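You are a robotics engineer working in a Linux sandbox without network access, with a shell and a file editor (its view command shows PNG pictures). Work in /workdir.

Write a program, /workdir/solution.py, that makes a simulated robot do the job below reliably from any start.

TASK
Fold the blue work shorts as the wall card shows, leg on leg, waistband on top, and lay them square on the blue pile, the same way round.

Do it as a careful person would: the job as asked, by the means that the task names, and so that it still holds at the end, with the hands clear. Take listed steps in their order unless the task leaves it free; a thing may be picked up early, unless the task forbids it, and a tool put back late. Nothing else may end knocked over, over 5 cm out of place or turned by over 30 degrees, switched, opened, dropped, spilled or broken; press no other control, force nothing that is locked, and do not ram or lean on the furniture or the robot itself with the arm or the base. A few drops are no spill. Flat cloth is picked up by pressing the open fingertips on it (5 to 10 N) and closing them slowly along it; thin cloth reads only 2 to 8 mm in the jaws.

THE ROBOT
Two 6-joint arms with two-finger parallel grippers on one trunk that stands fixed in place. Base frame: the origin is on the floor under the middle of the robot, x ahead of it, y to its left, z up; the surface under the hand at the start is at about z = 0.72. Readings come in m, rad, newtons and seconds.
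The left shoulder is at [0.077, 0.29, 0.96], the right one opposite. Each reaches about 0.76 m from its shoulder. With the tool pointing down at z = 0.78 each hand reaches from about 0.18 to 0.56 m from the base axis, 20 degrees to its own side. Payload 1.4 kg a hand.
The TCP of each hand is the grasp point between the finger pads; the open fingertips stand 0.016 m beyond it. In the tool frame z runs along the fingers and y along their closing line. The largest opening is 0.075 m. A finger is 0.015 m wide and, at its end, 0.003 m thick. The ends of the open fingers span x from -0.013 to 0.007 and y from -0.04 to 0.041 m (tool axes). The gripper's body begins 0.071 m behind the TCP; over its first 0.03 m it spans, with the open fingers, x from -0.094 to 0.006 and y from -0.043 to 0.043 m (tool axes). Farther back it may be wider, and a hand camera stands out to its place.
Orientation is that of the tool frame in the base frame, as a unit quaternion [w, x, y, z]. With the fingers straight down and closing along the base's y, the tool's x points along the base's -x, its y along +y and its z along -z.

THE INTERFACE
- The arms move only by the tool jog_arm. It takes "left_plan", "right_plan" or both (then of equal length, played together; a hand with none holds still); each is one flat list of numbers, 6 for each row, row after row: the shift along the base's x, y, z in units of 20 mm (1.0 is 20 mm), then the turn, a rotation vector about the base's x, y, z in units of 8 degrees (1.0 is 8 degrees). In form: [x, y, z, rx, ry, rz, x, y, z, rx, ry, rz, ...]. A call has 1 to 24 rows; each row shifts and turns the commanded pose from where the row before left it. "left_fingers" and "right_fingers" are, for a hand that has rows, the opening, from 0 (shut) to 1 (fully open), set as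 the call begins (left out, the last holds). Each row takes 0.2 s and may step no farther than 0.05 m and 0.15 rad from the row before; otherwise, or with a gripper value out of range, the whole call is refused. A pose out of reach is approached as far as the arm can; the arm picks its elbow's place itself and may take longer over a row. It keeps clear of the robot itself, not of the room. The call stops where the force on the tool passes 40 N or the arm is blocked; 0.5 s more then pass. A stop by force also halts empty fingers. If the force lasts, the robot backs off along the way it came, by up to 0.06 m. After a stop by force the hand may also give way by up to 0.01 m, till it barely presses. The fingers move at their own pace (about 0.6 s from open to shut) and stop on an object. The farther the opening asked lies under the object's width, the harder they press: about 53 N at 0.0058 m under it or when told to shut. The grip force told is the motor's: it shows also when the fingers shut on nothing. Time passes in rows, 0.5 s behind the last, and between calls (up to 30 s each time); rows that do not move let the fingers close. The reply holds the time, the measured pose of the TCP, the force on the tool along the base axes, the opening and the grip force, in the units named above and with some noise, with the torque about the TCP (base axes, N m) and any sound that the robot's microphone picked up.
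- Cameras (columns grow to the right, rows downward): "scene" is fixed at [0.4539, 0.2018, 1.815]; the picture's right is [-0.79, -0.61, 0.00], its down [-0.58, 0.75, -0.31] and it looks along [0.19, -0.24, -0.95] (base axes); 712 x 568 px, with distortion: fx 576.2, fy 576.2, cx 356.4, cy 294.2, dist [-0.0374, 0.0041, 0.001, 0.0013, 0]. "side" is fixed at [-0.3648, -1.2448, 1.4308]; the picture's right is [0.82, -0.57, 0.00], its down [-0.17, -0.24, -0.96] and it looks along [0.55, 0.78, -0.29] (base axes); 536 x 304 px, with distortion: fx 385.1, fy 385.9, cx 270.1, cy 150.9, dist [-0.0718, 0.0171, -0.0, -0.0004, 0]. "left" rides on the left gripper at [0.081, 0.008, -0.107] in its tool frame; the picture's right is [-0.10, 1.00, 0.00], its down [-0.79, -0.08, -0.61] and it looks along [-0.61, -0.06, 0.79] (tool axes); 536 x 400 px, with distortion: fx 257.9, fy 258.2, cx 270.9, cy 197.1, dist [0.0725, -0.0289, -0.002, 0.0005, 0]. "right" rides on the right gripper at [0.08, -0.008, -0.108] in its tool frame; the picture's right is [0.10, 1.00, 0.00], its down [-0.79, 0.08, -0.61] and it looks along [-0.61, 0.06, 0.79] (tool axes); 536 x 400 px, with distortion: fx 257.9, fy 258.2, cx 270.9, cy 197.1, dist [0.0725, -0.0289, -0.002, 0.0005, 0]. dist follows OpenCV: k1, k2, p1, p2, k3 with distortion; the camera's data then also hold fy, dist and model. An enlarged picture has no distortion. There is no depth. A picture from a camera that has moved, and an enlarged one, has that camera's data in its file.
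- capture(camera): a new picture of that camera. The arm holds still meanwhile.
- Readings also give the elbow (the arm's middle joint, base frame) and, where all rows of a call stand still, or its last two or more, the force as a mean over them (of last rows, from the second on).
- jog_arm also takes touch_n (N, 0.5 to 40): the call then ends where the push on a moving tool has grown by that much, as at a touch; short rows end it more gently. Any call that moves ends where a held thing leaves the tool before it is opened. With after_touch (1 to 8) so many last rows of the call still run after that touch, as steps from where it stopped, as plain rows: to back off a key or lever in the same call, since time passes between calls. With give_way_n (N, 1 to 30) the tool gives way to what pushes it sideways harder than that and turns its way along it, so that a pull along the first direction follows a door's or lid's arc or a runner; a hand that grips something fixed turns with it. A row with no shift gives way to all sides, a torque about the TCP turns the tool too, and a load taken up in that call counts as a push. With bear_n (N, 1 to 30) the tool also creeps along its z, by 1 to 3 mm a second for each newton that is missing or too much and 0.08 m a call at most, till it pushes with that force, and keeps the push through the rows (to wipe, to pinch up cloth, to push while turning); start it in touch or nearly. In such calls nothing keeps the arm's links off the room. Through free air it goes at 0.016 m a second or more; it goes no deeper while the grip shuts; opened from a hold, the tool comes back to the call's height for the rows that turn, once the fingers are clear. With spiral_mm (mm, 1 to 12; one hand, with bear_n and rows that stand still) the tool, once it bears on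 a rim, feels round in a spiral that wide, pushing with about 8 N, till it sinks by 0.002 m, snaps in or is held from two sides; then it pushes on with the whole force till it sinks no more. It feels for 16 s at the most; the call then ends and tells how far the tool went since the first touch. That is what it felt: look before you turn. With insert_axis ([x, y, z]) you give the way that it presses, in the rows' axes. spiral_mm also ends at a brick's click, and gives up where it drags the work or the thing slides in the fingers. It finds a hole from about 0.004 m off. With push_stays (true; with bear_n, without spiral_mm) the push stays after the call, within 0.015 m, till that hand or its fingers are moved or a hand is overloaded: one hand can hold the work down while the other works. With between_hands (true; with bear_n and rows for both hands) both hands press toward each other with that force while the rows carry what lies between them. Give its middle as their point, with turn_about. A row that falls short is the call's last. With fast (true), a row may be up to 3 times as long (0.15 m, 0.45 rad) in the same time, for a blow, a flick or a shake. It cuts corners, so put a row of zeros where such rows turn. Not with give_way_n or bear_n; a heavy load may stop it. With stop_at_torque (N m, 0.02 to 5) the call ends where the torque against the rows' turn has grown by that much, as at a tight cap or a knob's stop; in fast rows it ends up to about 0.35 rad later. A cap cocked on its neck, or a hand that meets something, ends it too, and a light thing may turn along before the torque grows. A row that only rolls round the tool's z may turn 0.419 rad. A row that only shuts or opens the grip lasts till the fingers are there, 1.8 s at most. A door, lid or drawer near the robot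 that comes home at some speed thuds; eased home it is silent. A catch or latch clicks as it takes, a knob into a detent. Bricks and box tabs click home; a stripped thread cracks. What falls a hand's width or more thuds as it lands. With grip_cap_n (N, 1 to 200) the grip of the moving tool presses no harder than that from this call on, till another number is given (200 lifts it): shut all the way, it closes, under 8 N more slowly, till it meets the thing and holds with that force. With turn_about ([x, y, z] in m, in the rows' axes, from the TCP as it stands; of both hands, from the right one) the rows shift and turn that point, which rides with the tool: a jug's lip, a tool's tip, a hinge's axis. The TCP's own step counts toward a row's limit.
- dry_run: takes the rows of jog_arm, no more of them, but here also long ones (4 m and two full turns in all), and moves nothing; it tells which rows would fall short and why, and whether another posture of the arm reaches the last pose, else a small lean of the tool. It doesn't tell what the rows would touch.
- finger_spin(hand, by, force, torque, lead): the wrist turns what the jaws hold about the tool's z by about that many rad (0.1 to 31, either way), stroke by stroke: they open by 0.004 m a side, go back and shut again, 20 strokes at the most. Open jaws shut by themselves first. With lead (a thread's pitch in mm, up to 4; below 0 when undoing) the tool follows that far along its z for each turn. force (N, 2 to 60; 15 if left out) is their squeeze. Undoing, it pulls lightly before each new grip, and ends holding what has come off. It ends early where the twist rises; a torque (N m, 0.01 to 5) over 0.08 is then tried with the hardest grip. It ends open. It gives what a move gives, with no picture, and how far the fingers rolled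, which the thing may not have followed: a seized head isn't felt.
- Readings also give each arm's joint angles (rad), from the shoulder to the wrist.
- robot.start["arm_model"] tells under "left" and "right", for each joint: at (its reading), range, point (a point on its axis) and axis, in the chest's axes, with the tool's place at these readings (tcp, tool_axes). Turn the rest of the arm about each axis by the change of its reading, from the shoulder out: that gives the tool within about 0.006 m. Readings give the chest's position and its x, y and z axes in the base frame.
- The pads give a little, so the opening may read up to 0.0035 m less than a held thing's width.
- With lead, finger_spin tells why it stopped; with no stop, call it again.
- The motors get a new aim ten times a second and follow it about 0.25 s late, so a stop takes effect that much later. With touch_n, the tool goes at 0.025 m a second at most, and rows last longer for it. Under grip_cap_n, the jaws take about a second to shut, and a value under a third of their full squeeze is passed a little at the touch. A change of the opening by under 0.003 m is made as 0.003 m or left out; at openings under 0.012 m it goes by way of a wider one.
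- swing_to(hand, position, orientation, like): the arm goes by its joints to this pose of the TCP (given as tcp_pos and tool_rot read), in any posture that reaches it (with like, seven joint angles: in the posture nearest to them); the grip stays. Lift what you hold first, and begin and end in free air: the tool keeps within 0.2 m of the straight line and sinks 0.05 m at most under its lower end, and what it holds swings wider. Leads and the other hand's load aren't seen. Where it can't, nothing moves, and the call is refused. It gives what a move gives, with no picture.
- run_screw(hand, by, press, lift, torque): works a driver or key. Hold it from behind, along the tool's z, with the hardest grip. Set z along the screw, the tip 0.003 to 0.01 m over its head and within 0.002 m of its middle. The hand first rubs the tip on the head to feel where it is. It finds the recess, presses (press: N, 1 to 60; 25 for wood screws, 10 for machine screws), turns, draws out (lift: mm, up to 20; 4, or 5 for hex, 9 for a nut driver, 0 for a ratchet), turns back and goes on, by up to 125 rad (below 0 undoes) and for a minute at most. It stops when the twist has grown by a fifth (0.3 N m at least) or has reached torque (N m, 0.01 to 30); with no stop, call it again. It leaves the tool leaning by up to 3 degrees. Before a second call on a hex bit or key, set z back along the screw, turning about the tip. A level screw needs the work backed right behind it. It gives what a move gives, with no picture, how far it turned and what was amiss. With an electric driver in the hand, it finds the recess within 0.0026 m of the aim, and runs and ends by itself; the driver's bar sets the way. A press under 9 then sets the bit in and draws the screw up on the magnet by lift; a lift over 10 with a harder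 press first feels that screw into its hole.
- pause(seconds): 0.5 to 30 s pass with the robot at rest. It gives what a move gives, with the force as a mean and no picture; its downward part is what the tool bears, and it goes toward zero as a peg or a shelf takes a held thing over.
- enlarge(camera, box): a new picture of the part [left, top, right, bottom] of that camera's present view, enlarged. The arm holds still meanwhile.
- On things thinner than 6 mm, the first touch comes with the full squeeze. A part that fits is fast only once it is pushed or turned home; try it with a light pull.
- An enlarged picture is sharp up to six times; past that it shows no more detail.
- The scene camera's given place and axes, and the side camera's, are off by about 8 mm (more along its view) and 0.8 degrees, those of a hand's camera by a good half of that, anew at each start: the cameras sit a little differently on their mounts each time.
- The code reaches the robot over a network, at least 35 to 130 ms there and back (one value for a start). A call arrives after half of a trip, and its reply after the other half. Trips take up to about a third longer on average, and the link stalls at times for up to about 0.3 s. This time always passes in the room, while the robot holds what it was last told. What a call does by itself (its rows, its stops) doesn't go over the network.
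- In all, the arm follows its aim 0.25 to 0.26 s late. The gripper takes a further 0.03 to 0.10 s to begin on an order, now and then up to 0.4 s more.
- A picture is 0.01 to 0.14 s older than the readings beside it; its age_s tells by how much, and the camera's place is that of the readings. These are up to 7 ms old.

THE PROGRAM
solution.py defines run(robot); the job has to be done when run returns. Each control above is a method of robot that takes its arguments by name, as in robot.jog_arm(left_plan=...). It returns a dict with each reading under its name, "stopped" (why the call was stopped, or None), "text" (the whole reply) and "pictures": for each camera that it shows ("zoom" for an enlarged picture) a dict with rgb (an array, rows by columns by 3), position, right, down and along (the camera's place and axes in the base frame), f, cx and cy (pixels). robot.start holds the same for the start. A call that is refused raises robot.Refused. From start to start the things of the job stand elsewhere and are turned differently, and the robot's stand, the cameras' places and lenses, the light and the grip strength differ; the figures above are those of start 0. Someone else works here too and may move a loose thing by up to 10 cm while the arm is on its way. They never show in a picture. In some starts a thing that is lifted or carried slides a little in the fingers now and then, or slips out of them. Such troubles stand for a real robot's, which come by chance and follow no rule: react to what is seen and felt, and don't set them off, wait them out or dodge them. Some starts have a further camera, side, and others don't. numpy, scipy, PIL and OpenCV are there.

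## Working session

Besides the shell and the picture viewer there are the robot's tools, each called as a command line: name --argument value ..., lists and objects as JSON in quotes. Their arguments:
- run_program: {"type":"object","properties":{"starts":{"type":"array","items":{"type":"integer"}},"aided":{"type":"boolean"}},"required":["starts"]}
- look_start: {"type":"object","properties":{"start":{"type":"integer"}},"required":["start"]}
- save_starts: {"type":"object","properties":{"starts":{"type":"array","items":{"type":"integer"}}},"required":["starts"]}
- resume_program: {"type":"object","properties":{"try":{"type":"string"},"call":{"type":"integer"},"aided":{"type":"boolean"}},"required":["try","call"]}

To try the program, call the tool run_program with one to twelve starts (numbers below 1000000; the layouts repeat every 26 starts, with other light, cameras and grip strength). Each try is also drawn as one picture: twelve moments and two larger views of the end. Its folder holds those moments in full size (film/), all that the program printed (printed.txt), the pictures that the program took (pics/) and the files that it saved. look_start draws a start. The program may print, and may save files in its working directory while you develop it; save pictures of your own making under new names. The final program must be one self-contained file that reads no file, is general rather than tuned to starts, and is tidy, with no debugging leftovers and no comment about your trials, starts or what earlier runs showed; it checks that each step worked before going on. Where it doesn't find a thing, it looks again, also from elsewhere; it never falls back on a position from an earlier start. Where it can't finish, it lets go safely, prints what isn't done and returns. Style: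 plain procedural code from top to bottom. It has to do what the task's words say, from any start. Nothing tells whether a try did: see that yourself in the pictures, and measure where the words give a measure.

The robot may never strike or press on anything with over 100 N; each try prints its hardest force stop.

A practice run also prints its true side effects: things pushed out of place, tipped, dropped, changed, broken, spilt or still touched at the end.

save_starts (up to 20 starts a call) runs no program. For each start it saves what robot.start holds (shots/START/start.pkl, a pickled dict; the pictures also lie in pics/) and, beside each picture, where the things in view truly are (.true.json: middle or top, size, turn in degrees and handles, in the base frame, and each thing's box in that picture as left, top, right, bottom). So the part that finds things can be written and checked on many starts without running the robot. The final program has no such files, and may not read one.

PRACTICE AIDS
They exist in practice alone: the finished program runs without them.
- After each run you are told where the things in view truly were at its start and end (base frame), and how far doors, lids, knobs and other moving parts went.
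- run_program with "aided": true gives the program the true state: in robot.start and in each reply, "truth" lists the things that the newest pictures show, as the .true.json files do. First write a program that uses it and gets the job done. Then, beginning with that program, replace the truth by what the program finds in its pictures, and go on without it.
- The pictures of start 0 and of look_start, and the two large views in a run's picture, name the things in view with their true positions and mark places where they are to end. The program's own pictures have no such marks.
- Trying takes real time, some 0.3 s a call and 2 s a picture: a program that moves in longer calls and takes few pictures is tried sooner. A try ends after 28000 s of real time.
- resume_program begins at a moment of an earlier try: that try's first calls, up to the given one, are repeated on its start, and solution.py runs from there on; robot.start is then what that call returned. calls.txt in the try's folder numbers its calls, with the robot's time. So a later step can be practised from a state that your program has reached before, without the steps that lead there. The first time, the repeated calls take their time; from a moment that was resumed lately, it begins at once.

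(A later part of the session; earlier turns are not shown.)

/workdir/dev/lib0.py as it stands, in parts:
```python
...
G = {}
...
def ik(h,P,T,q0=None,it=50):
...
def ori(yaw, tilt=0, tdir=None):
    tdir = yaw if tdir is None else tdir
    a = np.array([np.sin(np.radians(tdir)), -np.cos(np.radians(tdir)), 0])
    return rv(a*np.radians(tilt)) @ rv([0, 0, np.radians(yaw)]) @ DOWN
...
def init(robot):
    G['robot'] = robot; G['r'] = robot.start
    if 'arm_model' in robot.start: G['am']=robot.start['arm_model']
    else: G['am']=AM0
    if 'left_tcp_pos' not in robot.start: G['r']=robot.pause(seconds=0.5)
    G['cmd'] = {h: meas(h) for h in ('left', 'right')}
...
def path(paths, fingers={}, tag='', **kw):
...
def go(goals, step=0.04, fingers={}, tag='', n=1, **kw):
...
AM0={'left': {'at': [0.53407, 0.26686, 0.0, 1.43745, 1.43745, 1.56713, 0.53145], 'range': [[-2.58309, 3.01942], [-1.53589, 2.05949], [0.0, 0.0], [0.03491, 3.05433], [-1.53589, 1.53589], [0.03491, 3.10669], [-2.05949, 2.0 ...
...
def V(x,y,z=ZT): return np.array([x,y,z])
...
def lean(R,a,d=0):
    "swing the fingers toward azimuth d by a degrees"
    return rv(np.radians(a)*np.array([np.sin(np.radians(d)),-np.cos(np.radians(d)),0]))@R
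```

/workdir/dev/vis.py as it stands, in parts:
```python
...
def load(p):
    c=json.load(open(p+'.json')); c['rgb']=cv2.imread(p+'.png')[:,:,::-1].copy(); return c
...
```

View /workdir/out/b.png

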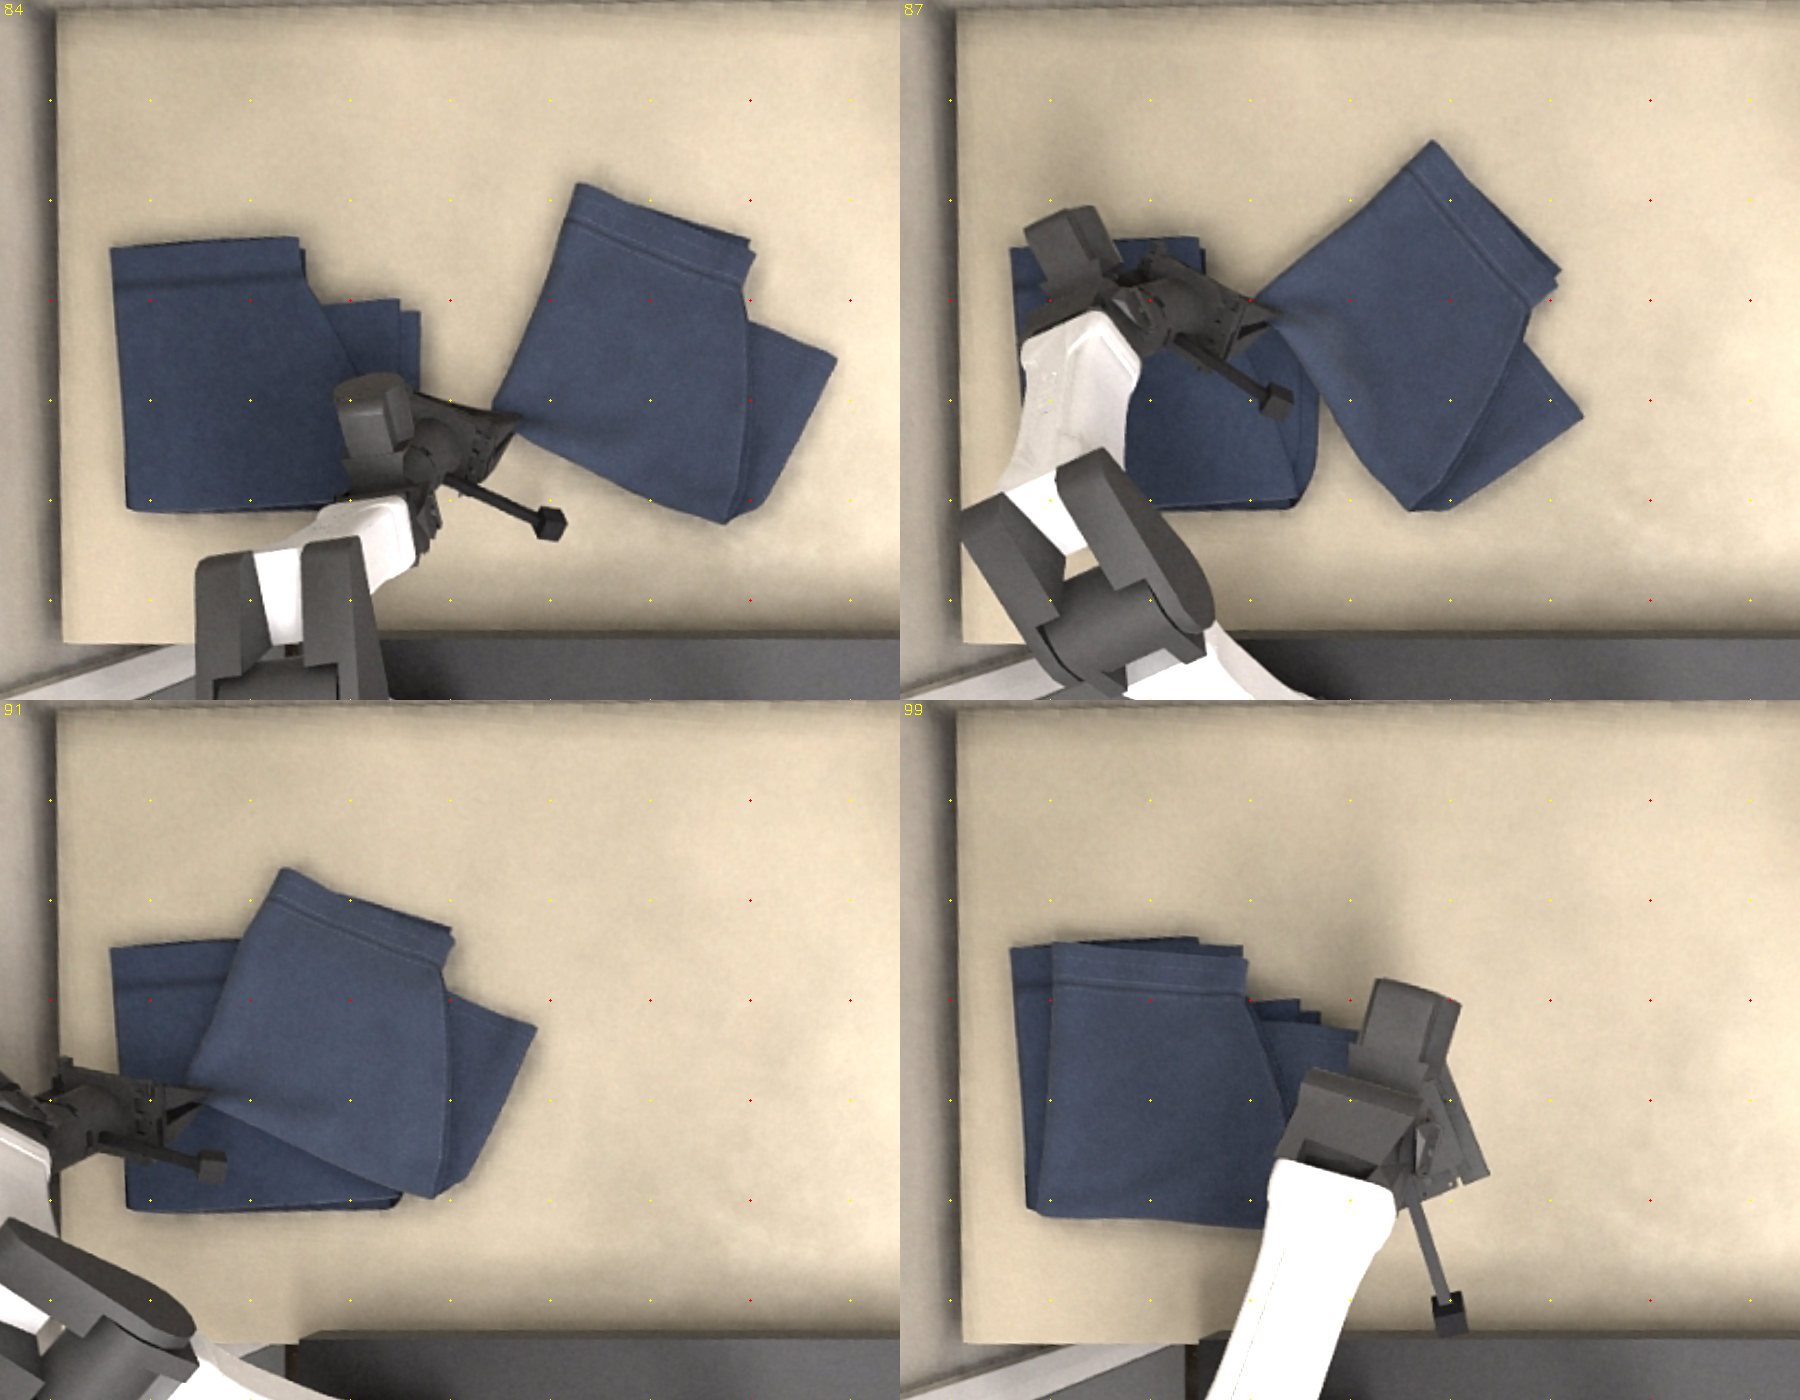

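View /workdir/out/sheet_scene.png

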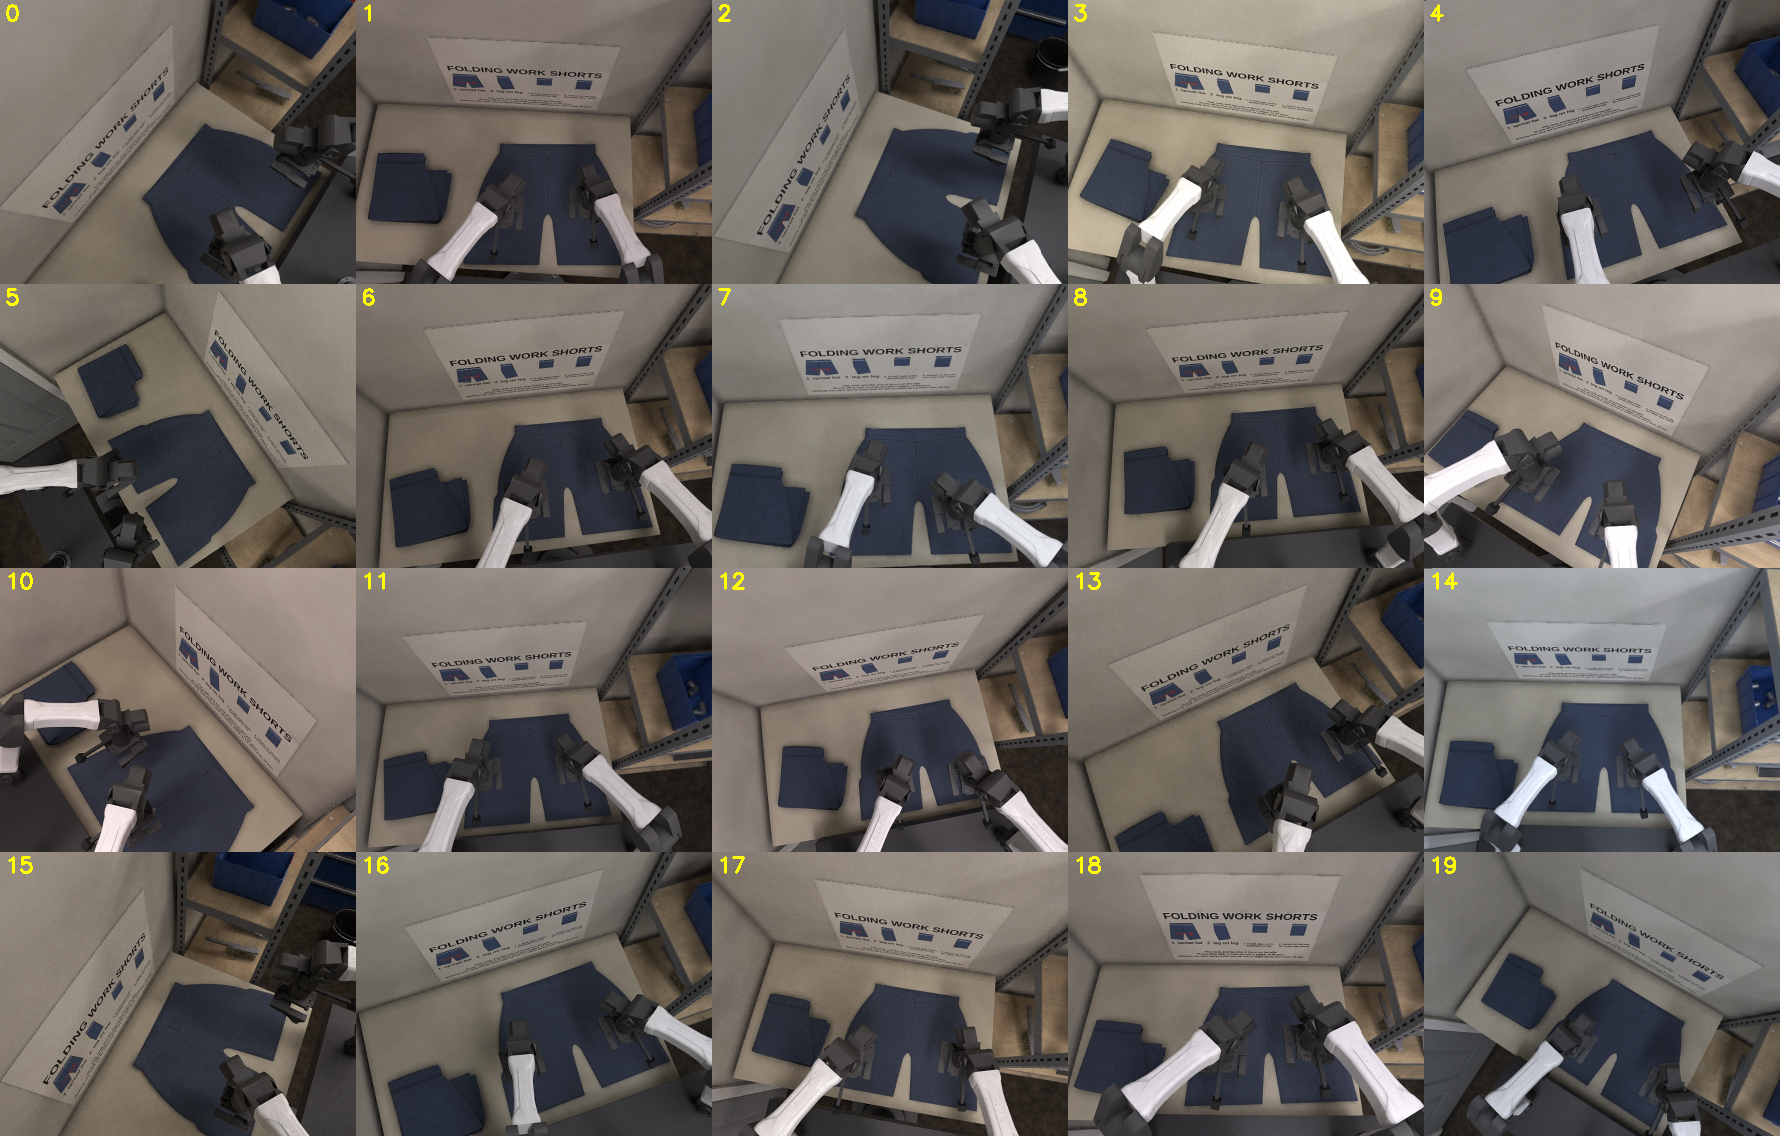

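View /workdir/out/sheet_left.png

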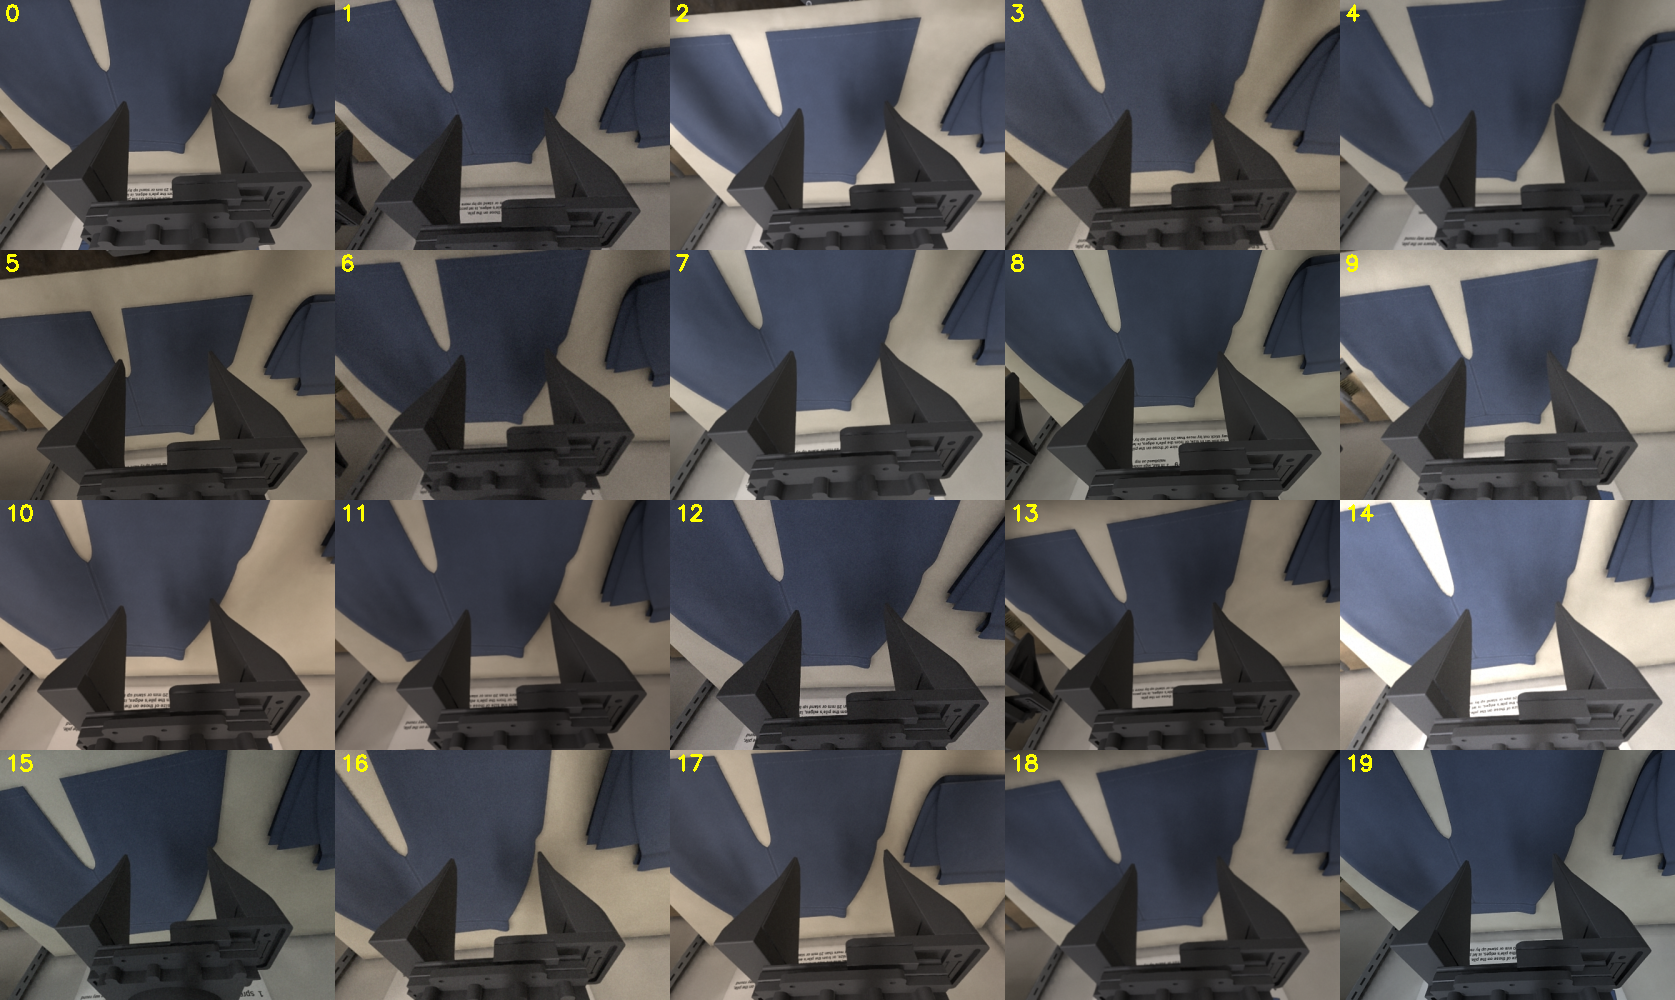

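```bash
cd /workdir; cat > dev/e13.py <<'E'
import pickle
LOOKS=[(0.22,0.33,1.10,-30,15,0),(0.26,0.28,1.17,-25,30,0),(0.30,0.22,1.05,-90,0,15),(0.45,0.20,1.0,-90,0,25),(0.30,0.24,0.90,-90,0,0),(0.30,0.22,0.80,-90,0,0),(0.47,0.19,0.82,-90,0,10),(0.55,0.18,0.86,0,32,0),(0.30,0.2,0.86,0,0,0),(0.36,0.20,0.90,60,0,0),(0.22,0.33,1.10,-30,15,0)]
def poses(x,y,z,yaw,t,l):
    return {'left':(V(x,y,z),lean(ori(yaw,t),l,0)),'right':(V(x,-y+0.02,z),lean(ori(-yaw,t),l,0))}
def run(robot):
    init(robot)
    log=[]
    def shot(c):
        r=robot.capture(camera=c); log.append(r)
    shot('left'); shot('right')
    for k,a in enumerate(LOOKS):
        go(poses(*a),step=0.048,tag=str(k))
        shot('left'); shot('right')
        if k==0: shot('scene')
    go({'left':(V(0.22,0.42,1.08),ori(35,15)),'right':(V(0.16,-0.42,1.05),ori(-40,10))},tag='pile')
    shot('left'); shot('scene')
    go({'left':(V(0.2,0.30,1.10),ori(60,15,10))},tag='pile')
    shot('left'); shot('scene')
    for r in log:
        for p in r['pictures'].values(): p['rgb']=cv2.imencode('.png',p['rgb'])[1]
    pickle.dump((robot.start['arm_model'],log),open('log.pkl','wb'))
E
cat dev/lib0.py dev/e13.py > solution.py; cat > dev/t1.py <<'E'
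exec(open('/workdir/solution.py').read())
G['am']=AM0
for a in LOOKS:
    print(a,[ (round(e*1000),q) for q,e in [ik(h,p,R,it=150) for h,(p,R) in poses(*a).items()]])
for h,p,R in (('left',V(0.22,0.42,1.08),ori(35,15)),('right',V(0.16,-0.42,1.05),ori(-40,10)),('left',V(0.2,0.30,1.10),ori(60,15,10))): print(ik(h,p,R,it=150))
E
python dev/t1.py
```

```text
(0.22, 0.33, 1.1, -30, 15, 0) [(55, array([-0.188, -0.325,  1.558,  1.536,  1.401, -0.694])), (49, array([-0.065, -0.339,  1.571,  1.536,  1.427, -0.572]))]
(0.26, 0.28, 1.17, -25, 30, 0) [(48, array([ 0.006, -0.247,  1.217,  1.536,  1.361, -0.378])), (39, array([ 0.131, -0.251,  1.228,  1.536,  1.42 , -0.267]))]
(0.3, 0.22, 1.05, -90, 0, 15) [(0, array([ 0.562, -0.182,  1.74 ,  1.361,  1.709, -1.024])), (0, array([ 0.631, -0.138,  1.702,  1.364,  1.724, -0.956]))]
(0.45, 0.2, 1.0, -90, 0, 25) [(0, array([ 0.423,  0.189,  1.624,  0.927,  1.745, -1.183])), (0, array([ 0.474,  0.224,  1.58 ,  0.944,  1.765, -1.136]))]
(0.3, 0.24, 0.9, -90, 0, 0) [(0, array([ 0.41 ,  0.014,  2.135,  0.993,  1.571, -1.161])), (0, array([ 0.477,  0.046,  2.102,  0.994,  1.571, -1.094]))]
(0.3, 0.22, 0.8, -90, 0, 0) [(0, array([ 0.477,  0.261,  2.315,  0.565,  1.571, -1.094])), (0, array([ 0.54 ,  0.292,  2.272,  0.578,  1.571, -1.031]))]
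(0.47, 0.19, 0.82, -90, 0, 10) [(0, array([ 0.384,  0.63 ,  1.662,  0.688,  1.636, -1.192])), (0, array([ 0.428,  0.657,  1.614,  0.711,  1.643, -1.148]))]
(0.55, 0.18, 0.86, 0, 32, 0) [(0, array([0.267, 0.646, 1.501, 0.452, 1.711, 0.228])), (0, array([0.309, 0.668, 1.463, 0.474, 1.733, 0.264]))]
(0.3, 0.2, 0.86, 0, 0, 0) [(0, array([0.339, 0.221, 2.074, 0.847, 1.571, 0.339])), (0, array([0.4  , 0.245, 2.042, 0.854, 1.571, 0.4  ]))]
(0.36, 0.2, 0.9, 60, 0, 0) [(0, array([0.19 , 0.257, 1.856, 1.028, 1.571, 1.237])), (0, array([0.249, 0.273, 1.835, 1.033, 1.571, 1.296]))]
(0.22, 0.33, 1.1, -30, 15, 0) [(55, array([-0.188, -0.325,  1.558,  1.536,  1.401, -0.694])), (49, array([-0.065, -0.339,  1.571,  1.536,  1.427, -0.572]))]
(array([-0.644, -0.259,  1.626,  1.513,  1.562, -0.032]), np.float64(0.00011033575951812987))
(array([-0.861, -0.381,  1.83 ,  1.52 ,  1.543, -0.161]), np.float64(4.1368754271603287e-05))
(array([-0.251, -0.479,  1.662,  1.536,  1.551,  0.799]), np.float64(0.050483246305556735))
```

```bash
cd /workdir; python - <<'E'
s=open('dev/e13.py').read()
s=s.replace("(0.22,0.33,1.10,-30,15,0),(0.26,0.28,1.17,-25,30,0)","(0.24,0.27,1.08,-30,20,0),(0.33,0.24,1.17,-20,35,0)").replace("(0.22,0.33,1.10,-30,15,0)]","(0.24,0.27,1.08,-30,20,0)]").replace("V(0.2,0.30,1.10),ori(60,15,10)","V(0.27,0.36,1.07),ori(80,18,25)").replace("V(0.22,0.42,1.08),ori(35,15)","V(0.22,0.42,1.07),ori(35,15)").replace("V(0.16,-0.42,1.05)","V(0.16,-0.42,1.04)")
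open('dev/e13.py','w').write(s)
E
cat dev/lib0.py dev/e13.py > solution.py; sed -i 's/V(0.2,0.30,1.10),ori(60,15,10)/V(0.27,0.36,1.07),ori(80,18,25)/' dev/t1.py; python dev/t1.py | cut -c1-170
```

```text
(0.24, 0.27, 1.08, -30, 20, 0) [(0, array([ 0.132, -0.385,  1.715,  1.487,  1.44 , -0.37 ])), (0, array([ 0.248, -0.376,  1.711,  1.469,  1.478, -0.26 ]))]
(0.33, 0.24, 1.17, -20, 35, 0) [(0, array([ 0.183, -0.116,  1.187,  1.466,  1.476, -0.136])), (0, array([ 0.272, -0.102,  1.177,  1.458,  1.527, -0.064]))]
(0.3, 0.22, 1.05, -90, 0, 15) [(0, array([ 0.562, -0.182,  1.74 ,  1.361,  1.709, -1.024])), (0, array([ 0.631, -0.138,  1.702,  1.364,  1.724, -0.956]))]
(0.45, 0.2, 1.0, -90, 0, 25) [(0, array([ 0.423,  0.189,  1.624,  0.927,  1.745, -1.183])), (0, array([ 0.474,  0.224,  1.58 ,  0.944,  1.765, -1.136]))]
(0.3, 0.24, 0.9, -90, 0, 0) [(0, array([ 0.41 ,  0.014,  2.135,  0.993,  1.571, -1.161])), (0, array([ 0.477,  0.046,  2.102,  0.994,  1.571, -1.094]))]
(0.3, 0.22, 0.8, -90, 0, 0) [(0, array([ 0.477,  0.261,  2.315,  0.565,  1.571, -1.094])), (0, array([ 0.54 ,  0.292,  2.272,  0.578,  1.571, -1.031]))]
(0.47, 0.19, 0.82, -90, 0, 10) [(0, array([ 0.384,  0.63 ,  1.662,  0.688,  1.636, -1.192])), (0, array([ 0.428,  0.657,  1.614,  0.711,  1.643, -1.148]))]
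(0.55, 0.18, 0.86, 0, 32, 0) [(0, array([0.267, 0.646, 1.501, 0.452, 1.711, 0.228])), (0, array([0.309, 0.668, 1.463, 0.474, 1.733, 0.264]))]
(0.3, 0.2, 0.86, 0, 0, 0) [(0, array([0.339, 0.221, 2.074, 0.847, 1.571, 0.339])), (0, array([0.4  , 0.245, 2.042, 0.854, 1.571, 0.4  ]))]
(0.36, 0.2, 0.9, 60, 0, 0) [(0, array([0.19 , 0.257, 1.856, 1.028, 1.571, 1.237])), (0, array([0.249, 0.273, 1.835, 1.033, 1.571, 1.296]))]
(0.24, 0.27, 1.08, -30, 20, 0) [(0, array([ 0.132, -0.385,  1.715,  1.487,  1.44 , -0.37 ])), (0, array([ 0.248, -0.376,  1.711,  1.469,  1.478, -0.26 ]))]
(array([-0.644, -0.259,  1.626,  1.513,  1.562, -0.032]), np.float64(0.00011033575951812987))
(array([-0.861, -0.381,  1.83 ,  1.52 ,  1.543, -0.161]), np.float64(4.1368754271603287e-05))
(array([-0.445, -0.337,  1.753,  1.412,  1.568,  0.952]), np.float64(3.3732782844749364e-06))
```

run_program --starts '[1,0,5,17]' --aided true

```text
start 1: the program ran to its end; ended at 29 s after 42 calls; force stops 0; side effects: none; picture: runs/017_start1/film.png
truly, at the start (base frame, m): blue work shorts middle [0.457, -0.032, 0.723], its own corners (two of the hem, then the upper outer ends) [[0.203, 0.272, 0.727], [0.236, -0.361, 0.726], [0.708, -0.218, 0.727], [0.688, 0.174, 0.731]], the middle of its top edge [0.699, -0.02, 0.722], 100% lying open
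truly, at the end (base frame, m): blue work shorts middle [0.457, -0.032, 0.723], its own corners (two of the hem, then the upper outer ends) [[0.203, 0.272, 0.727], [0.236, -0.361, 0.726], [0.708, -0.218, 0.727], [0.688, 0.174, 0.731]], the middle of its top edge [0.699, -0.02, 0.722], 100% lying open; folded blue work shorts middle [0.486, 0.506, 0.744], turned -86.0 degrees; folded blue work shorts middle [0.467, 0.505, 0.728], turned -89.0 degrees
truly, parts that move: door lever turns from 0 (shut) to 40 (open) degrees: -0 at the start, -0 to -0 on the way, -0 at the end
[0.241 0.269 1.079] e=[ 1. -1. -1.] r=[0. 0. 1.] F=[0.1, -0.5, -1.4] w=0.0751
0        t=1.8 r p=[ 0.24  -0.25   1.081] e=[ 1. -0.  1.] r=[-0.  0. -0.] F=[-0.2, 1.3, 0.5] w=0.0751
1        t=3.7 l p=[0.33  0.242 1.17 ] e=[-0.  2. -0.] r=[-0.  0. -0.] F=[1.0, 0.7, 0.0] w=0.0751
1        t=3.7 r p=[ 0.328 -0.221  1.17 ] e=[-2. -1. -0.] r=[0. 0. 0.] F=[-2.7, -0.5, -6.0] w=0.0751
2        t=6.6 l p=[0.299 0.22  1.051] e=[-1.  0.  1.] r=[-1.  0.  0.] F=[1.0, 0.1, 0.8] w=0.0751
2        t=6.6 r p=[ 0.3   -0.2    1.051] e=[ 0. -0.  1.] r=[ 0.  0. -0.] F=[-0.9, -1.0, -1.5] w=0.0751
3        t=8.3 l p=[0.448 0.201 0.999] e=[-2.  1. -1.] r=[-0.  0. -0.] F=[-5.0, 1.5, -1.1] w=0.0751
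3        t=8.3 r p=[ 0.448 -0.179  1.001] e=[-2.  1.  1.] r=[0. 0. 0.] F=[-5.0, -2.5, -2.2] w=0.0751
4        t=10.0 l p=[0.303 0.238 0.901] e=[ 3. -2.  1.] r=[-0. -0. -0.] F=[2.5, -2.1, -0.1] w=0.0751
4        t=10.0 r p=[ 0.303 -0.218  0.901] e=[3. 2. 1.] r=[-0. -0.  0.] F=[3.0, 1.9, 0.4] w=0.0751
5        t=11.4 l p=[0.302 0.219 0.804] e=[ 2. -1.  4.] r=[-0. -0. -0.] F=[-0.5, -0.1, 1.9] w=0.0751
5        t=11.4 r p=[ 0.303 -0.199  0.802] e=[3. 1. 2.] r=[-0. -0. -0.] F=[0.2, -0.4, 1.4] w=0.0751
6        t=13.1 l p=[0.47  0.187 0.823] e=[ 0. -3.  3.] r=[-0.  0. -0.] F=[-5.3, 1.1, 0.3] w=0.0751
6        t=13.1 r p=[ 0.47  -0.169  0.822] e=[-0.  2.  2.] r=[ 0.  0. -0.] F=[-4.9, -1.3, -0.2] w=0.0751
7        t=16.3 l p=[0.547 0.18  0.86 ] e=[-3. -0.  0.] r=[ 0.  1. -1.] F=[-3.6, 0.5, -0.3] w=0.0751
7        t=16.3 r p=[ 0.549 -0.159  0.86 ] e=[-1.  1.  0.] r=[0. 0. 1.] F=[-2.9, 0.2, -0.9] w=0.0751
8        t=18.4 l p=[0.302 0.202 0.858] e=[ 2.  2. -2.] r=[ 0. -0. -0.] F=[4.7, -1.4, -0.6] w=0.0751
8        t=18.4 r p=[ 0.305 -0.18   0.859] e=[ 5. -0. -1.] r=[-0.  0.  0.] F=[4.0, 1.4, 0.0] w=0.0751
9        t=20.8 l p=[0.358 0.2   0.9  ] e=[-2. -0.  0.] r=[ 0. -0. -1.] F=[-1.7, -0.3, 0.7] w=0.0751
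9        t=20.8 r p=[ 0.359 -0.179  0.899] e=[-1.  1. -1.] r=[-0. -0.  1.] F=[-2.2, -0.4, -0.4] w=0.0751
10       t=24.1 l p=[0.242 0.269 1.078] e=[ 2. -1. -2.] r=[0. 0. 0.] F=[1.1, 0.8, -1.5] w=0.0751
10       t=24.1 r p=[ 0.242 -0.248  1.077] e=[ 3.  2. -3.] r=[-0.  0. -0.] F=[1.5, 2.4, 2.3] w=0.0751
pile     t=26.8 l p=[0.22  0.416 1.068] e=[-0. -4. -2.] r=[-0. -0. -1.] F=[-0.4, 0.6, 1.3] w=0.0751
pile     t=26.8 r p=[ 0.16  -0.418  1.042] e=[-1.  2.  2.] r=[ 0. -0.  1.] F=[0.3, -0.6, 2.6] w=0.0751
pile     t=28.9 l p=[0.269 0.359 1.07 ] e=[-1. -1. -0.] r=[-0. -0. -0.] F=[1.8, 2.6, 3.0] w=0.0751

start 0: the program ran to its end; ended at 26 s after 42 calls; force stops 0; side effects: none; picture: runs/017_start0/film.png
truly, at the start (base frame, m): blue work shorts middle [0.415, -0.03, 0.723], its own corners (two of the hem, then the upper outer ends) [[0.185, 0.293, 0.727], [0.169, -0.341, 0.727], [0.651, -0.234, 0.727], [0.661, 0.158, 0.731]], the middle of its top edge [0.657, -0.036, 0.722], 100% lying open
truly, at the end (base frame, m): blue work shorts middle [0.415, -0.03, 0.723], its own corners (two of the hem, then the upper outer ends) [[0.185, 0.293, 0.727], [0.169, -0.341, 0.727], [0.651, -0.234, 0.727], [0.661, 0.158, 0.731]], the middle of its top edge [0.657, -0.036, 0.722], 100% lying open; folded blue work shorts middle [0.408, 0.53, 0.744], turned -83.0 degrees; 22 mm equal elbow middle [0.525, -0.605, 1.048], turned -12.0 degrees; folded blue work shorts middle [0.39, 0.53, 0.728], turned -86.0 degrees; 22 mm equal elbow middle [0.574, -0.542, 1.048], turned -161.0 degrees; parts bin middle [0.57, -0.57, 1.093], turned -90.0 degrees
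truly, parts that move: door lever turns from 0 (shut) to 40 (open) degrees: -0 at the start, -0 to -0 on the way, -0 at the end
 p=[0.24 0.27 1.08] e=[ 0. -0. -0.] r=[ 0. -0.  0.] F=[-1.4, 0.4, -1.5] w=0.0751
0        t=1.7 r p=[ 0.242 -0.25   1.08 ] e=[ 2. -0.  0.] r=[-0. -0.  0.] F=[0.1, 0.4, 1.6] w=0.0751
1        t=3.1 l p=[0.329 0.241 1.17 ] e=[-1.  1.  0.] r=[ 0.  0. -0.] F=[-1.8, -0.5, -2.6] w=0.0751
1        t=3.1 r p=[ 0.329 -0.223  1.17 ] e=[-1. -3.  0.] r=[-0.  0.  0.] F=[1.4, 0.7, 1.9] w=0.0751
2        t=5.8 l p=[0.3   0.219 1.051] e=[-0. -1.  1.] r=[-0.  0.  0.] F=[2.1, -0.8, 1.1] w=0.0751
2        t=5.8 r p=[ 0.3   -0.2    1.052] e=[1. 0. 2.] r=[ 1. -0. -0.] F=[0.2, 0.3, 2.6] w=0.0751
3        t=7.2 l p=[0.445 0.198 0.999] e=[-5. -2. -1.] r=[-0.  1. -0.] F=[0.0, 0.2, 1.4] w=0.0751
3        t=7.2 r p=[ 0.446 -0.179  1.002] e=[-5.  1.  2.] r=[0. 0. 0.] F=[3.0, 1.3, 1.2] w=0.0751
4        t=8.7 l p=[0.302 0.241 0.902] e=[2. 1. 2.] r=[-0. -0.  0.] F=[-1.0, 0.1, 0.7] w=0.0751
4        t=8.7 r p=[ 0.302 -0.221  0.901] e=[ 2. -1.  1.] r=[-0. -0.  0.] F=[3.2, 1.3, 0.7] w=0.0751
5        t=9.9 l p=[0.301 0.221 0.804] e=[1. 1. 4.] r=[ 0. -0.  0.] F=[-0.5, 1.1, 2.5] w=0.0751
5        t=9.9 r p=[ 0.303 -0.201  0.804] e=[ 4. -1.  4.] r=[ 0. -1.  0.] F=[0.2, -0.3, 1.3] w=0.0751
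6        t=11.4 l p=[0.467 0.186 0.821] e=[-3. -4.  1.] r=[-0. -0. -0.] F=[1.1, -1.0, -0.3] w=0.0751
6        t=11.4 r p=[ 0.467 -0.167  0.822] e=[-3.  3.  2.] r=[ 0. -0. -0.] F=[-2.0, -0.1, 0.6] w=0.0751
7        t=14.5 l p=[0.547 0.179 0.859] e=[-3. -1. -1.] r=[ 0.  0. -0.] F=[-1.7, 0.6, -0.2] w=0.0751
7        t=14.5 r p=[ 0.548 -0.159  0.859] e=[-2.  2. -1.] r=[-0.  0.  1.] F=[-3.0, -1.1, 0.0] w=0.0751
8        t=16.4 l p=[0.302 0.202 0.859] e=[ 2.  2. -1.] r=[ 0. -0. -0.] F=[4.4, -0.7, -0.8] w=0.0751
8        t=16.4 r p=[ 0.304 -0.182  0.859] e=[ 4. -2. -1.] r=[-0. -0.  0.] F=[-1.7, -2.2, -0.2] w=0.0751
9        t=18.6 l p=[0.358 0.2   0.9  ] e=[-2. -0. -0.] r=[ 0. -0. -1.] F=[-4.0, -1.0, -0.5] w=0.0751
9        t=18.6 r p=[ 0.359 -0.179  0.899] e=[-1.  1. -1.] r=[-0. -0.  1.] F=[-1.7, -0.8, -0.1] w=0.0751
10       t=21.7 l p=[0.241 0.27  1.079] e=[ 1. -0. -1.] r=[0. 0. 0.] F=[-0.5, -1.2, -2.2] w=0.0751
10       t=21.7 r p=[ 0.241 -0.25   1.077] e=[ 1.  0. -3.] r=[-0.  0. -0.] F=[-0.3, 0.8, -2.4] w=0.0751
pile     t=24.3 l p=[0.219 0.417 1.069] e=[-1. -3. -1.] r=[-0.  0. -0.] F=[-1.5, -1.2, -2.5] w=0.0751
pile     t=24.3 r p=[ 0.161 -0.42   1.042] e=[ 1. -0.  2.] r=[-0. -0.  0.] F=[2.3, -0.4, 2.4] w=0.0751
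pile     t=26.1 l p=[0.27  0.36  1.071] e=[0. 0. 0.] r=[-0.  0. -0.] F=[-0.1, 0.5, 0.4] w=0.0751

start 5: the program ran to its end; ended at 27 s after 42 calls; force stops 0; side effects: none; picture: runs/017_start5/film.png
truly, at the start (base frame, m): blue work shorts middle [0.548, 0.026, 0.723], its own corners (two of the hem, then the upper outer ends) [[0.315, 0.346, 0.727], [0.306, -0.288, 0.727], [0.787, -0.176, 0.727], [0.792, 0.217, 0.731]], the middle of its top edge [0.79, 0.022, 0.722], 100% lying open
truly, at the end (base frame, m): blue work shorts middle [0.548, 0.026, 0.723], its own corners (two of the hem, then the upper outer ends) [[0.315, 0.346, 0.727], [0.306, -0.288, 0.727], [0.787, -0.176, 0.727], [0.792, 0.217, 0.731]], the middle of its top edge [0.79, 0.022, 0.722], 100% lying open; folded blue work shorts middle [0.485, 0.569, 0.744], turned -93.0 degrees
truly, parts that move: door lever turns from 0 (shut) to 40 (open) degrees: -0 at the start, -0 to -0 on the way, -0 at the end
0        t=1.9 l p=[0.242 0.268 1.079] e=[ 2. -2. -1.] r=[0. 0. 0.] F=[1.2, -0.5, -0.2] w=0.075
0        t=1.9 r p=[ 0.243 -0.248  1.079] e=[ 3.  2. -1.] r=[-0.  0. -0.] F=[0.9, 3.1, 3.2] w=0.075
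1        t=3.4 l p=[0.33 0.24 1.17] e=[ 0. -0.  0.] r=[-0.  0. -0.] F=[0.9, -0.5, 1.9] w=0.075
1        t=3.4 r p=[ 0.328 -0.221  1.17 ] e=[-2. -1. -0.] r=[0. 0. 1.] F=[-1.7, -0.6, -3.8] w=0.075
2        t=6.1 l p=[0.3   0.221 1.049] e=[ 0.  1. -1.] r=[-0.  1.  1.] F=[1.5, 0.1, 2.3] w=0.075
2        t=6.1 r p=[ 0.301 -0.2    1.05 ] e=[ 1.  0. -0.] r=[ 0.  0. -0.] F=[1.1, 2.0, 1.7] w=0.075
3        t=7.6 l p=[0.447 0.199 1.   ] e=[-3. -1. -0.] r=[-0.  0. -0.] F=[1.0, -1.1, 1.5] w=0.075
3        t=7.6 r p=[ 0.446 -0.181  1.001] e=[-4. -1.  1.] r=[-0.  1. -0.] F=[-5.7, -2.1, -2.6] w=0.075
4        t=9.1 l p=[0.301 0.238 0.901] e=[ 1. -2.  1.] r=[ 0. -0. -0.] F=[3.1, -2.6, 0.8] w=0.075
4        t=9.1 r p=[ 0.303 -0.22   0.901] e=[3. 0. 1.] r=[-0. -0.  0.] F=[3.9, 1.3, -0.1] w=0.075
5        t=10.5 l p=[0.304 0.219 0.804] e=[ 4. -1.  4.] r=[-0. -0.  0.] F=[-0.9, 1.5, 0.8] w=0.075
5        t=10.5 r p=[ 0.301 -0.201  0.803] e=[ 1. -1.  3.] r=[-0. -0.  0.] F=[-0.2, -0.5, 0.8] w=0.075
6        t=12.0 l p=[0.468 0.189 0.822] e=[-2. -1.  2.] r=[-0. -0.  0.] F=[-5.4, 1.4, 0.6] w=0.075
6        t=12.0 r p=[ 0.467 -0.17   0.819] e=[-3.  0. -1.] r=[ 0.  0. -0.] F=[-4.5, -1.8, -0.3] w=0.075
7        t=15.1 l p=[0.548 0.179 0.86 ] e=[-2. -1.  0.] r=[-0.  0. -1.] F=[-3.8, 0.8, -0.9] w=0.075
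7        t=15.1 r p=[ 0.547 -0.159  0.858] e=[-3.  1. -2.] r=[-0.  0.  0.] F=[-4.5, -1.6, -0.4] w=0.075
8        t=17.1 l p=[0.303 0.201 0.858] e=[ 3.  1. -2.] r=[ 0.  0. -0.] F=[3.3, -0.3, 0.7] w=0.075
8        t=17.1 r p=[ 0.303 -0.181  0.863] e=[ 3. -1.  3.] r=[-0. -0.  0.] F=[4.3, 0.9, -0.8] w=0.075
9        t=19.5 l p=[0.359 0.199 0.899] e=[-1. -1. -1.] r=[ 0. -0. -1.] F=[-3.8, 1.5, -1.8] w=0.075
9        t=19.5 r p=[ 0.359 -0.179  0.9  ] e=[-1.  1. -0.] r=[-0. -0.  0.] F=[2.3, 0.5, 0.8] w=0.075
10       t=22.7 l p=[0.24  0.269 1.078] e=[ 0. -1. -2.] r=[0. 0. 0.] F=[0.1, -0.3, -0.4] w=0.075
10       t=22.7 r p=[ 0.242 -0.249  1.079] e=[ 2.  1. -1.] r=[-0.  0. -0.] F=[-2.7, 0.8, -4.2] w=0.075
pile     t=25.3 l p=[0.22  0.419 1.071] e=[ 0. -1.  1.] r=[-0. -0. -1.] F=[-0.9, -1.6, -1.8] w=0.075
pile     t=25.3 r p=[ 0.159 -0.417  1.041] e=[-2.  3.  1.] r=[-0. -0. -0.] F=[0.9, 1.4, -1.2] w=0.075
pile     t=27.2 l p=[0.269 0.36  1.071] e=[-1.  0.  1.] r=[ 0.  0. -0.] F=[-1.1, 0.8, -2.1] w=0.075

start 17: the program ran to its end; ended at 27 s after 42 calls; force stops 0; side effects: none; picture: runs/017_start17/film.png
truly, at the start (base frame, m): blue work shorts middle [0.471, -0.055, 0.723], its own corners (two of the hem, then the upper outer ends) [[0.233, 0.262, 0.726], [0.233, -0.372, 0.726], [0.712, -0.254, 0.727], [0.712, 0.139, 0.731]], the middle of its top edge [0.713, -0.055, 0.722], 100% lying open; folded blue work shorts middle [0.441, 0.457, 0.744], turned -91.0 degrees
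truly, at the end (base frame, m): blue work shorts middle [0.471, -0.055, 0.723], its own corners (two of the hem, then the upper outer ends) [[0.233, 0.262, 0.726], [0.233, -0.372, 0.726], [0.712, -0.254, 0.727], [0.712, 0.139, 0.731]], the middle of its top edge [0.713, -0.055, 0.722], 100% lying open; folded blue work shorts middle [0.441, 0.457, 0.744], turned -91.0 degrees; folded blue work shorts middle [0.421, 0.457, 0.728], turned -93.0 degrees
0        t=1.7 l p=[0.24  0.269 1.08 ] e=[ 1. -1.  0.] r=[ 0. -0.  0.] F=[1.0, -0.5, 0.4] w=0.075
0        t=1.7 r p=[ 0.239 -0.248  1.078] e=[-1.  2. -2.] r=[-0.  0. -0.] F=[-1.1, -0.3, -3.1] w=0.075
1        t=3.2 l p=[0.326 0.241 1.169] e=[-4.  1. -1.] r=[0. 0. 0.] F=[-2.7, 0.9, -4.9] w=0.075
1        t=3.2 r p=[ 0.33  -0.22   1.168] e=[-0. -0. -2.] r=[ 0. -0. -0.] F=[-2.1, -1.3, -6.4] w=0.075
2        t=5.8 l p=[0.3  0.22 1.05] e=[-0. -0.  0.] r=[-0.  0.  1.] F=[2.4, -2.0, 2.8] w=0.075
2        t=5.8 r p=[ 0.299 -0.199  1.049] e=[-1.  1. -1.] r=[ 0.  0. -0.] F=[2.2, 1.1, 3.5] w=0.075
3        t=7.3 l p=[0.447 0.198 1.001] e=[-3. -2.  1.] r=[-0.  0. -0.] F=[-2.0, 0.6, 0.8] w=0.075
3        t=7.3 r p=[ 0.446 -0.18   1.001] e=[-4. -0.  1.] r=[ 0.  0. -0.] F=[-5.4, -0.7, -2.3] w=0.075
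4        t=8.8 l p=[0.3   0.238 0.903] e=[ 1. -2.  3.] r=[-0. -0. -0.] F=[3.4, -2.0, 1.3] w=0.075
4        t=8.8 r p=[ 0.302 -0.218  0.9  ] e=[2. 2. 0.] r=[-0. -0. -0.] F=[4.0, 1.3, 0.5] w=0.075
5        t=10.0 l p=[0.304 0.22  0.804] e=[4. 0. 4.] r=[-0. -1. -0.] F=[1.2, -0.9, 2.0] w=0.075
5        t=10.0 r p=[ 0.303 -0.197  0.802] e=[3. 3. 2.] r=[ 0. -1. -0.] F=[0.3, -0.8, 1.8] w=0.075
6        t=11.7 l p=[0.469 0.189 0.823] e=[-1. -1.  3.] r=[-0. -0. -0.] F=[-5.0, 2.1, -0.5] w=0.075
6        t=11.7 r p=[ 0.467 -0.167  0.821] e=[-3.  4.  1.] r=[ 0.  0. -0.] F=[-3.5, -2.1, 0.3] w=0.075
7        t=15.0 l p=[0.547 0.179 0.86 ] e=[-3. -1. -0.] r=[ 0.  1. -0.] F=[0.4, -0.1, 0.2] w=0.075
7        t=15.0 r p=[ 0.549 -0.159  0.859] e=[-1.  1. -1.] r=[-0.  0.  0.] F=[5.1, 2.6, 0.4] w=0.075
8        t=16.8 l p=[0.302 0.202 0.858] e=[ 2.  2. -2.] r=[ 0.  0. -0.] F=[3.3, -0.5, -1.0] w=0.075
8        t=16.8 r p=[ 0.303 -0.179  0.859] e=[ 3.  1. -1.] r=[-0. -0. -0.] F=[-1.1, -0.7, -0.1] w=0.075
9        t=19.1 l p=[0.358 0.2   0.899] e=[-2. -1. -1.] r=[ 0. -0. -1.] F=[-4.8, 0.1, -0.1] w=0.075
9        t=19.1 r p=[ 0.359 -0.179  0.899] e=[-1.  1. -1.] r=[-0. -0.  1.] F=[-5.0, -0.7, -1.5] w=0.075
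10       t=22.2 l p=[0.24  0.269 1.078] e=[ 1. -1. -2.] r=[-0.  0.  0.] F=[-0.4, 1.3, -2.0] w=0.075
10       t=22.2 r p=[ 0.242 -0.249  1.078] e=[ 2.  1. -2.] r=[-0.  0. -0.] F=[-0.7, 0.5, -1.3] w=0.075
pile     t=24.7 l p=[0.221 0.419 1.07 ] e=[ 1. -1. -0.] r=[-0.  0. -1.] F=[0.4, -0.4, -0.1] w=0.075
pile     t=24.7 r p=[ 0.161 -0.419  1.041] e=[1. 1. 1.] r=[-0. -0.  0.] F=[0.2, 0.9, 0.3] w=0.075
pile     t=26.6 l p=[0.27  0.361 1.069] e=[-0.  1. -1.] r=[-0.  0. -0.] F=[-1.3, 1.4, 0.4] w=0.075
```

```bash
cd /workdir; ls runs; ls -la runs/017*/ | head -20
```

```text
002_start0
003_start8
004_start8
005_start8
006_start8
007_start8
008_start8
009_start8
010_start8
011_start8
012_start8
013_start8
014_start8
015_start8
016_start8
017_start0
017_start1
017_start17
017_start5
runs/017_start0/:
total 9420
drwxr-xr-x  4 agent agent    4096 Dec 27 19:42 .
drwxr-xr-x 21 agent agent    4096 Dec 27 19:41 ..
-rw-r--r--  1 agent agent     728 Jan  1  1970 calls.txt
drwxr-xr-x  2 agent agent    4096 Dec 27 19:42 film
-rw-r--r--  1 agent agent  881580 Jan  1  1970 film.png
-rw-r--r--  1 agent agent 8723185 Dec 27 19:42 log.pkl
drwxr-xr-x  2 agent agent    4096 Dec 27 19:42 pics
-rw-r--r--  1 agent agent    2516 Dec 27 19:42 printed.txt
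-rw-r--r--  1 agent agent    9516 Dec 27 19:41 solution.py

runs/017_start1/:
total 9820
drwxr-xr-x  4 agent agent    4096 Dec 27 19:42 .
drwxr-xr-x 21 agent agent    4096 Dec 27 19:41 ..
-rw-r--r--  1 agent agent     732 Jan  1  1970 calls.txt
drwxr-xr-x  2 agent agent    4096 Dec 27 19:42 film
-rw-r--r--  1 agent agent  872982 Jan  1  1970 film.png
-rw-r--r--  1 agent agent 9141849 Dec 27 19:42 log.pkl
```

```bash
cd /workdir; cat > dev/data.py <<'E'
import pickle,cv2,numpy as np,sys
sys.path.insert(0,'/workdir/dev')
from vis import *
def getlog(run):
    am,log=pickle.load(open(f'/workdir/runs/{run}/log.pkl','rb'))
    for r in log:
        for n,p in r['pictures'].items():
            p['rgb']=cv2.imdecode(p['rgb'],1); r['cam']=n; r['pic']=p
    return am,log
def tile(ims,cols,path='/workdir/out/a.png',w=None):
    ims=[cv2.cvtColor(i,cv2.COLOR_GRAY2BGR) if i.ndim==2 else i for i in ims]
    if w: ims=[cv2.resize(i,None,fx=w/i.shape[1],fy=w/i.shape[1],interpolation=cv2.INTER_AREA) for i in ims]
    H=max(i.shape[0] for i in ims); W=max(i.shape[1] for i in ims)
    ims=[cv2.copyMakeBorder(i,0,H-i.shape[0],0,W-i.shape[1],0) for i in ims]
    while len(ims)%cols: ims.append(ims[0]*0)
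    cv2.imwrite(path,np.vstack([np.hstack(ims[j:j+cols]) for j in range(0,len(ims),cols)]))
E
python - <<'E'
import sys; sys.path.insert(0,'/workdir/dev')
from data import *
am,log=getlog('017_start1')
print(log[2].keys(), log[2]['pic'].keys()); print(log[2]['truth'])
tile([r['pic']['rgb'][:,:,::-1] for r in log],6,w=300)
E
```

```text
dict_keys(['stopped', 'text', 'taken', 'truth', 'pictures', 'cam', 'pic']) dict_keys(['position', 'right', 'down', 'along', 'f', 'cx', 'cy', 'fy', 'dist', 'model', 'age_s', 'rgb'])
[{'name': 'blue work shorts', 'centre': [0.457, -0.032, 0.723], 'corners': [[0.236, -0.361, 0.726], [0.708, -0.218, 0.727], [0.688, 0.174, 0.731], [0.203, 0.272, 0.727]], 'top_z': 0.739, 'own_corners': [[0.203, 0.272, 0.727], [0.236, -0.361, 0.726], [0.708, -0.218, 0.727], [0.688, 0.174, 0.731]], 'lies_open': 1.0, 'neck': [0.699, -0.02, 0.722]}]
```

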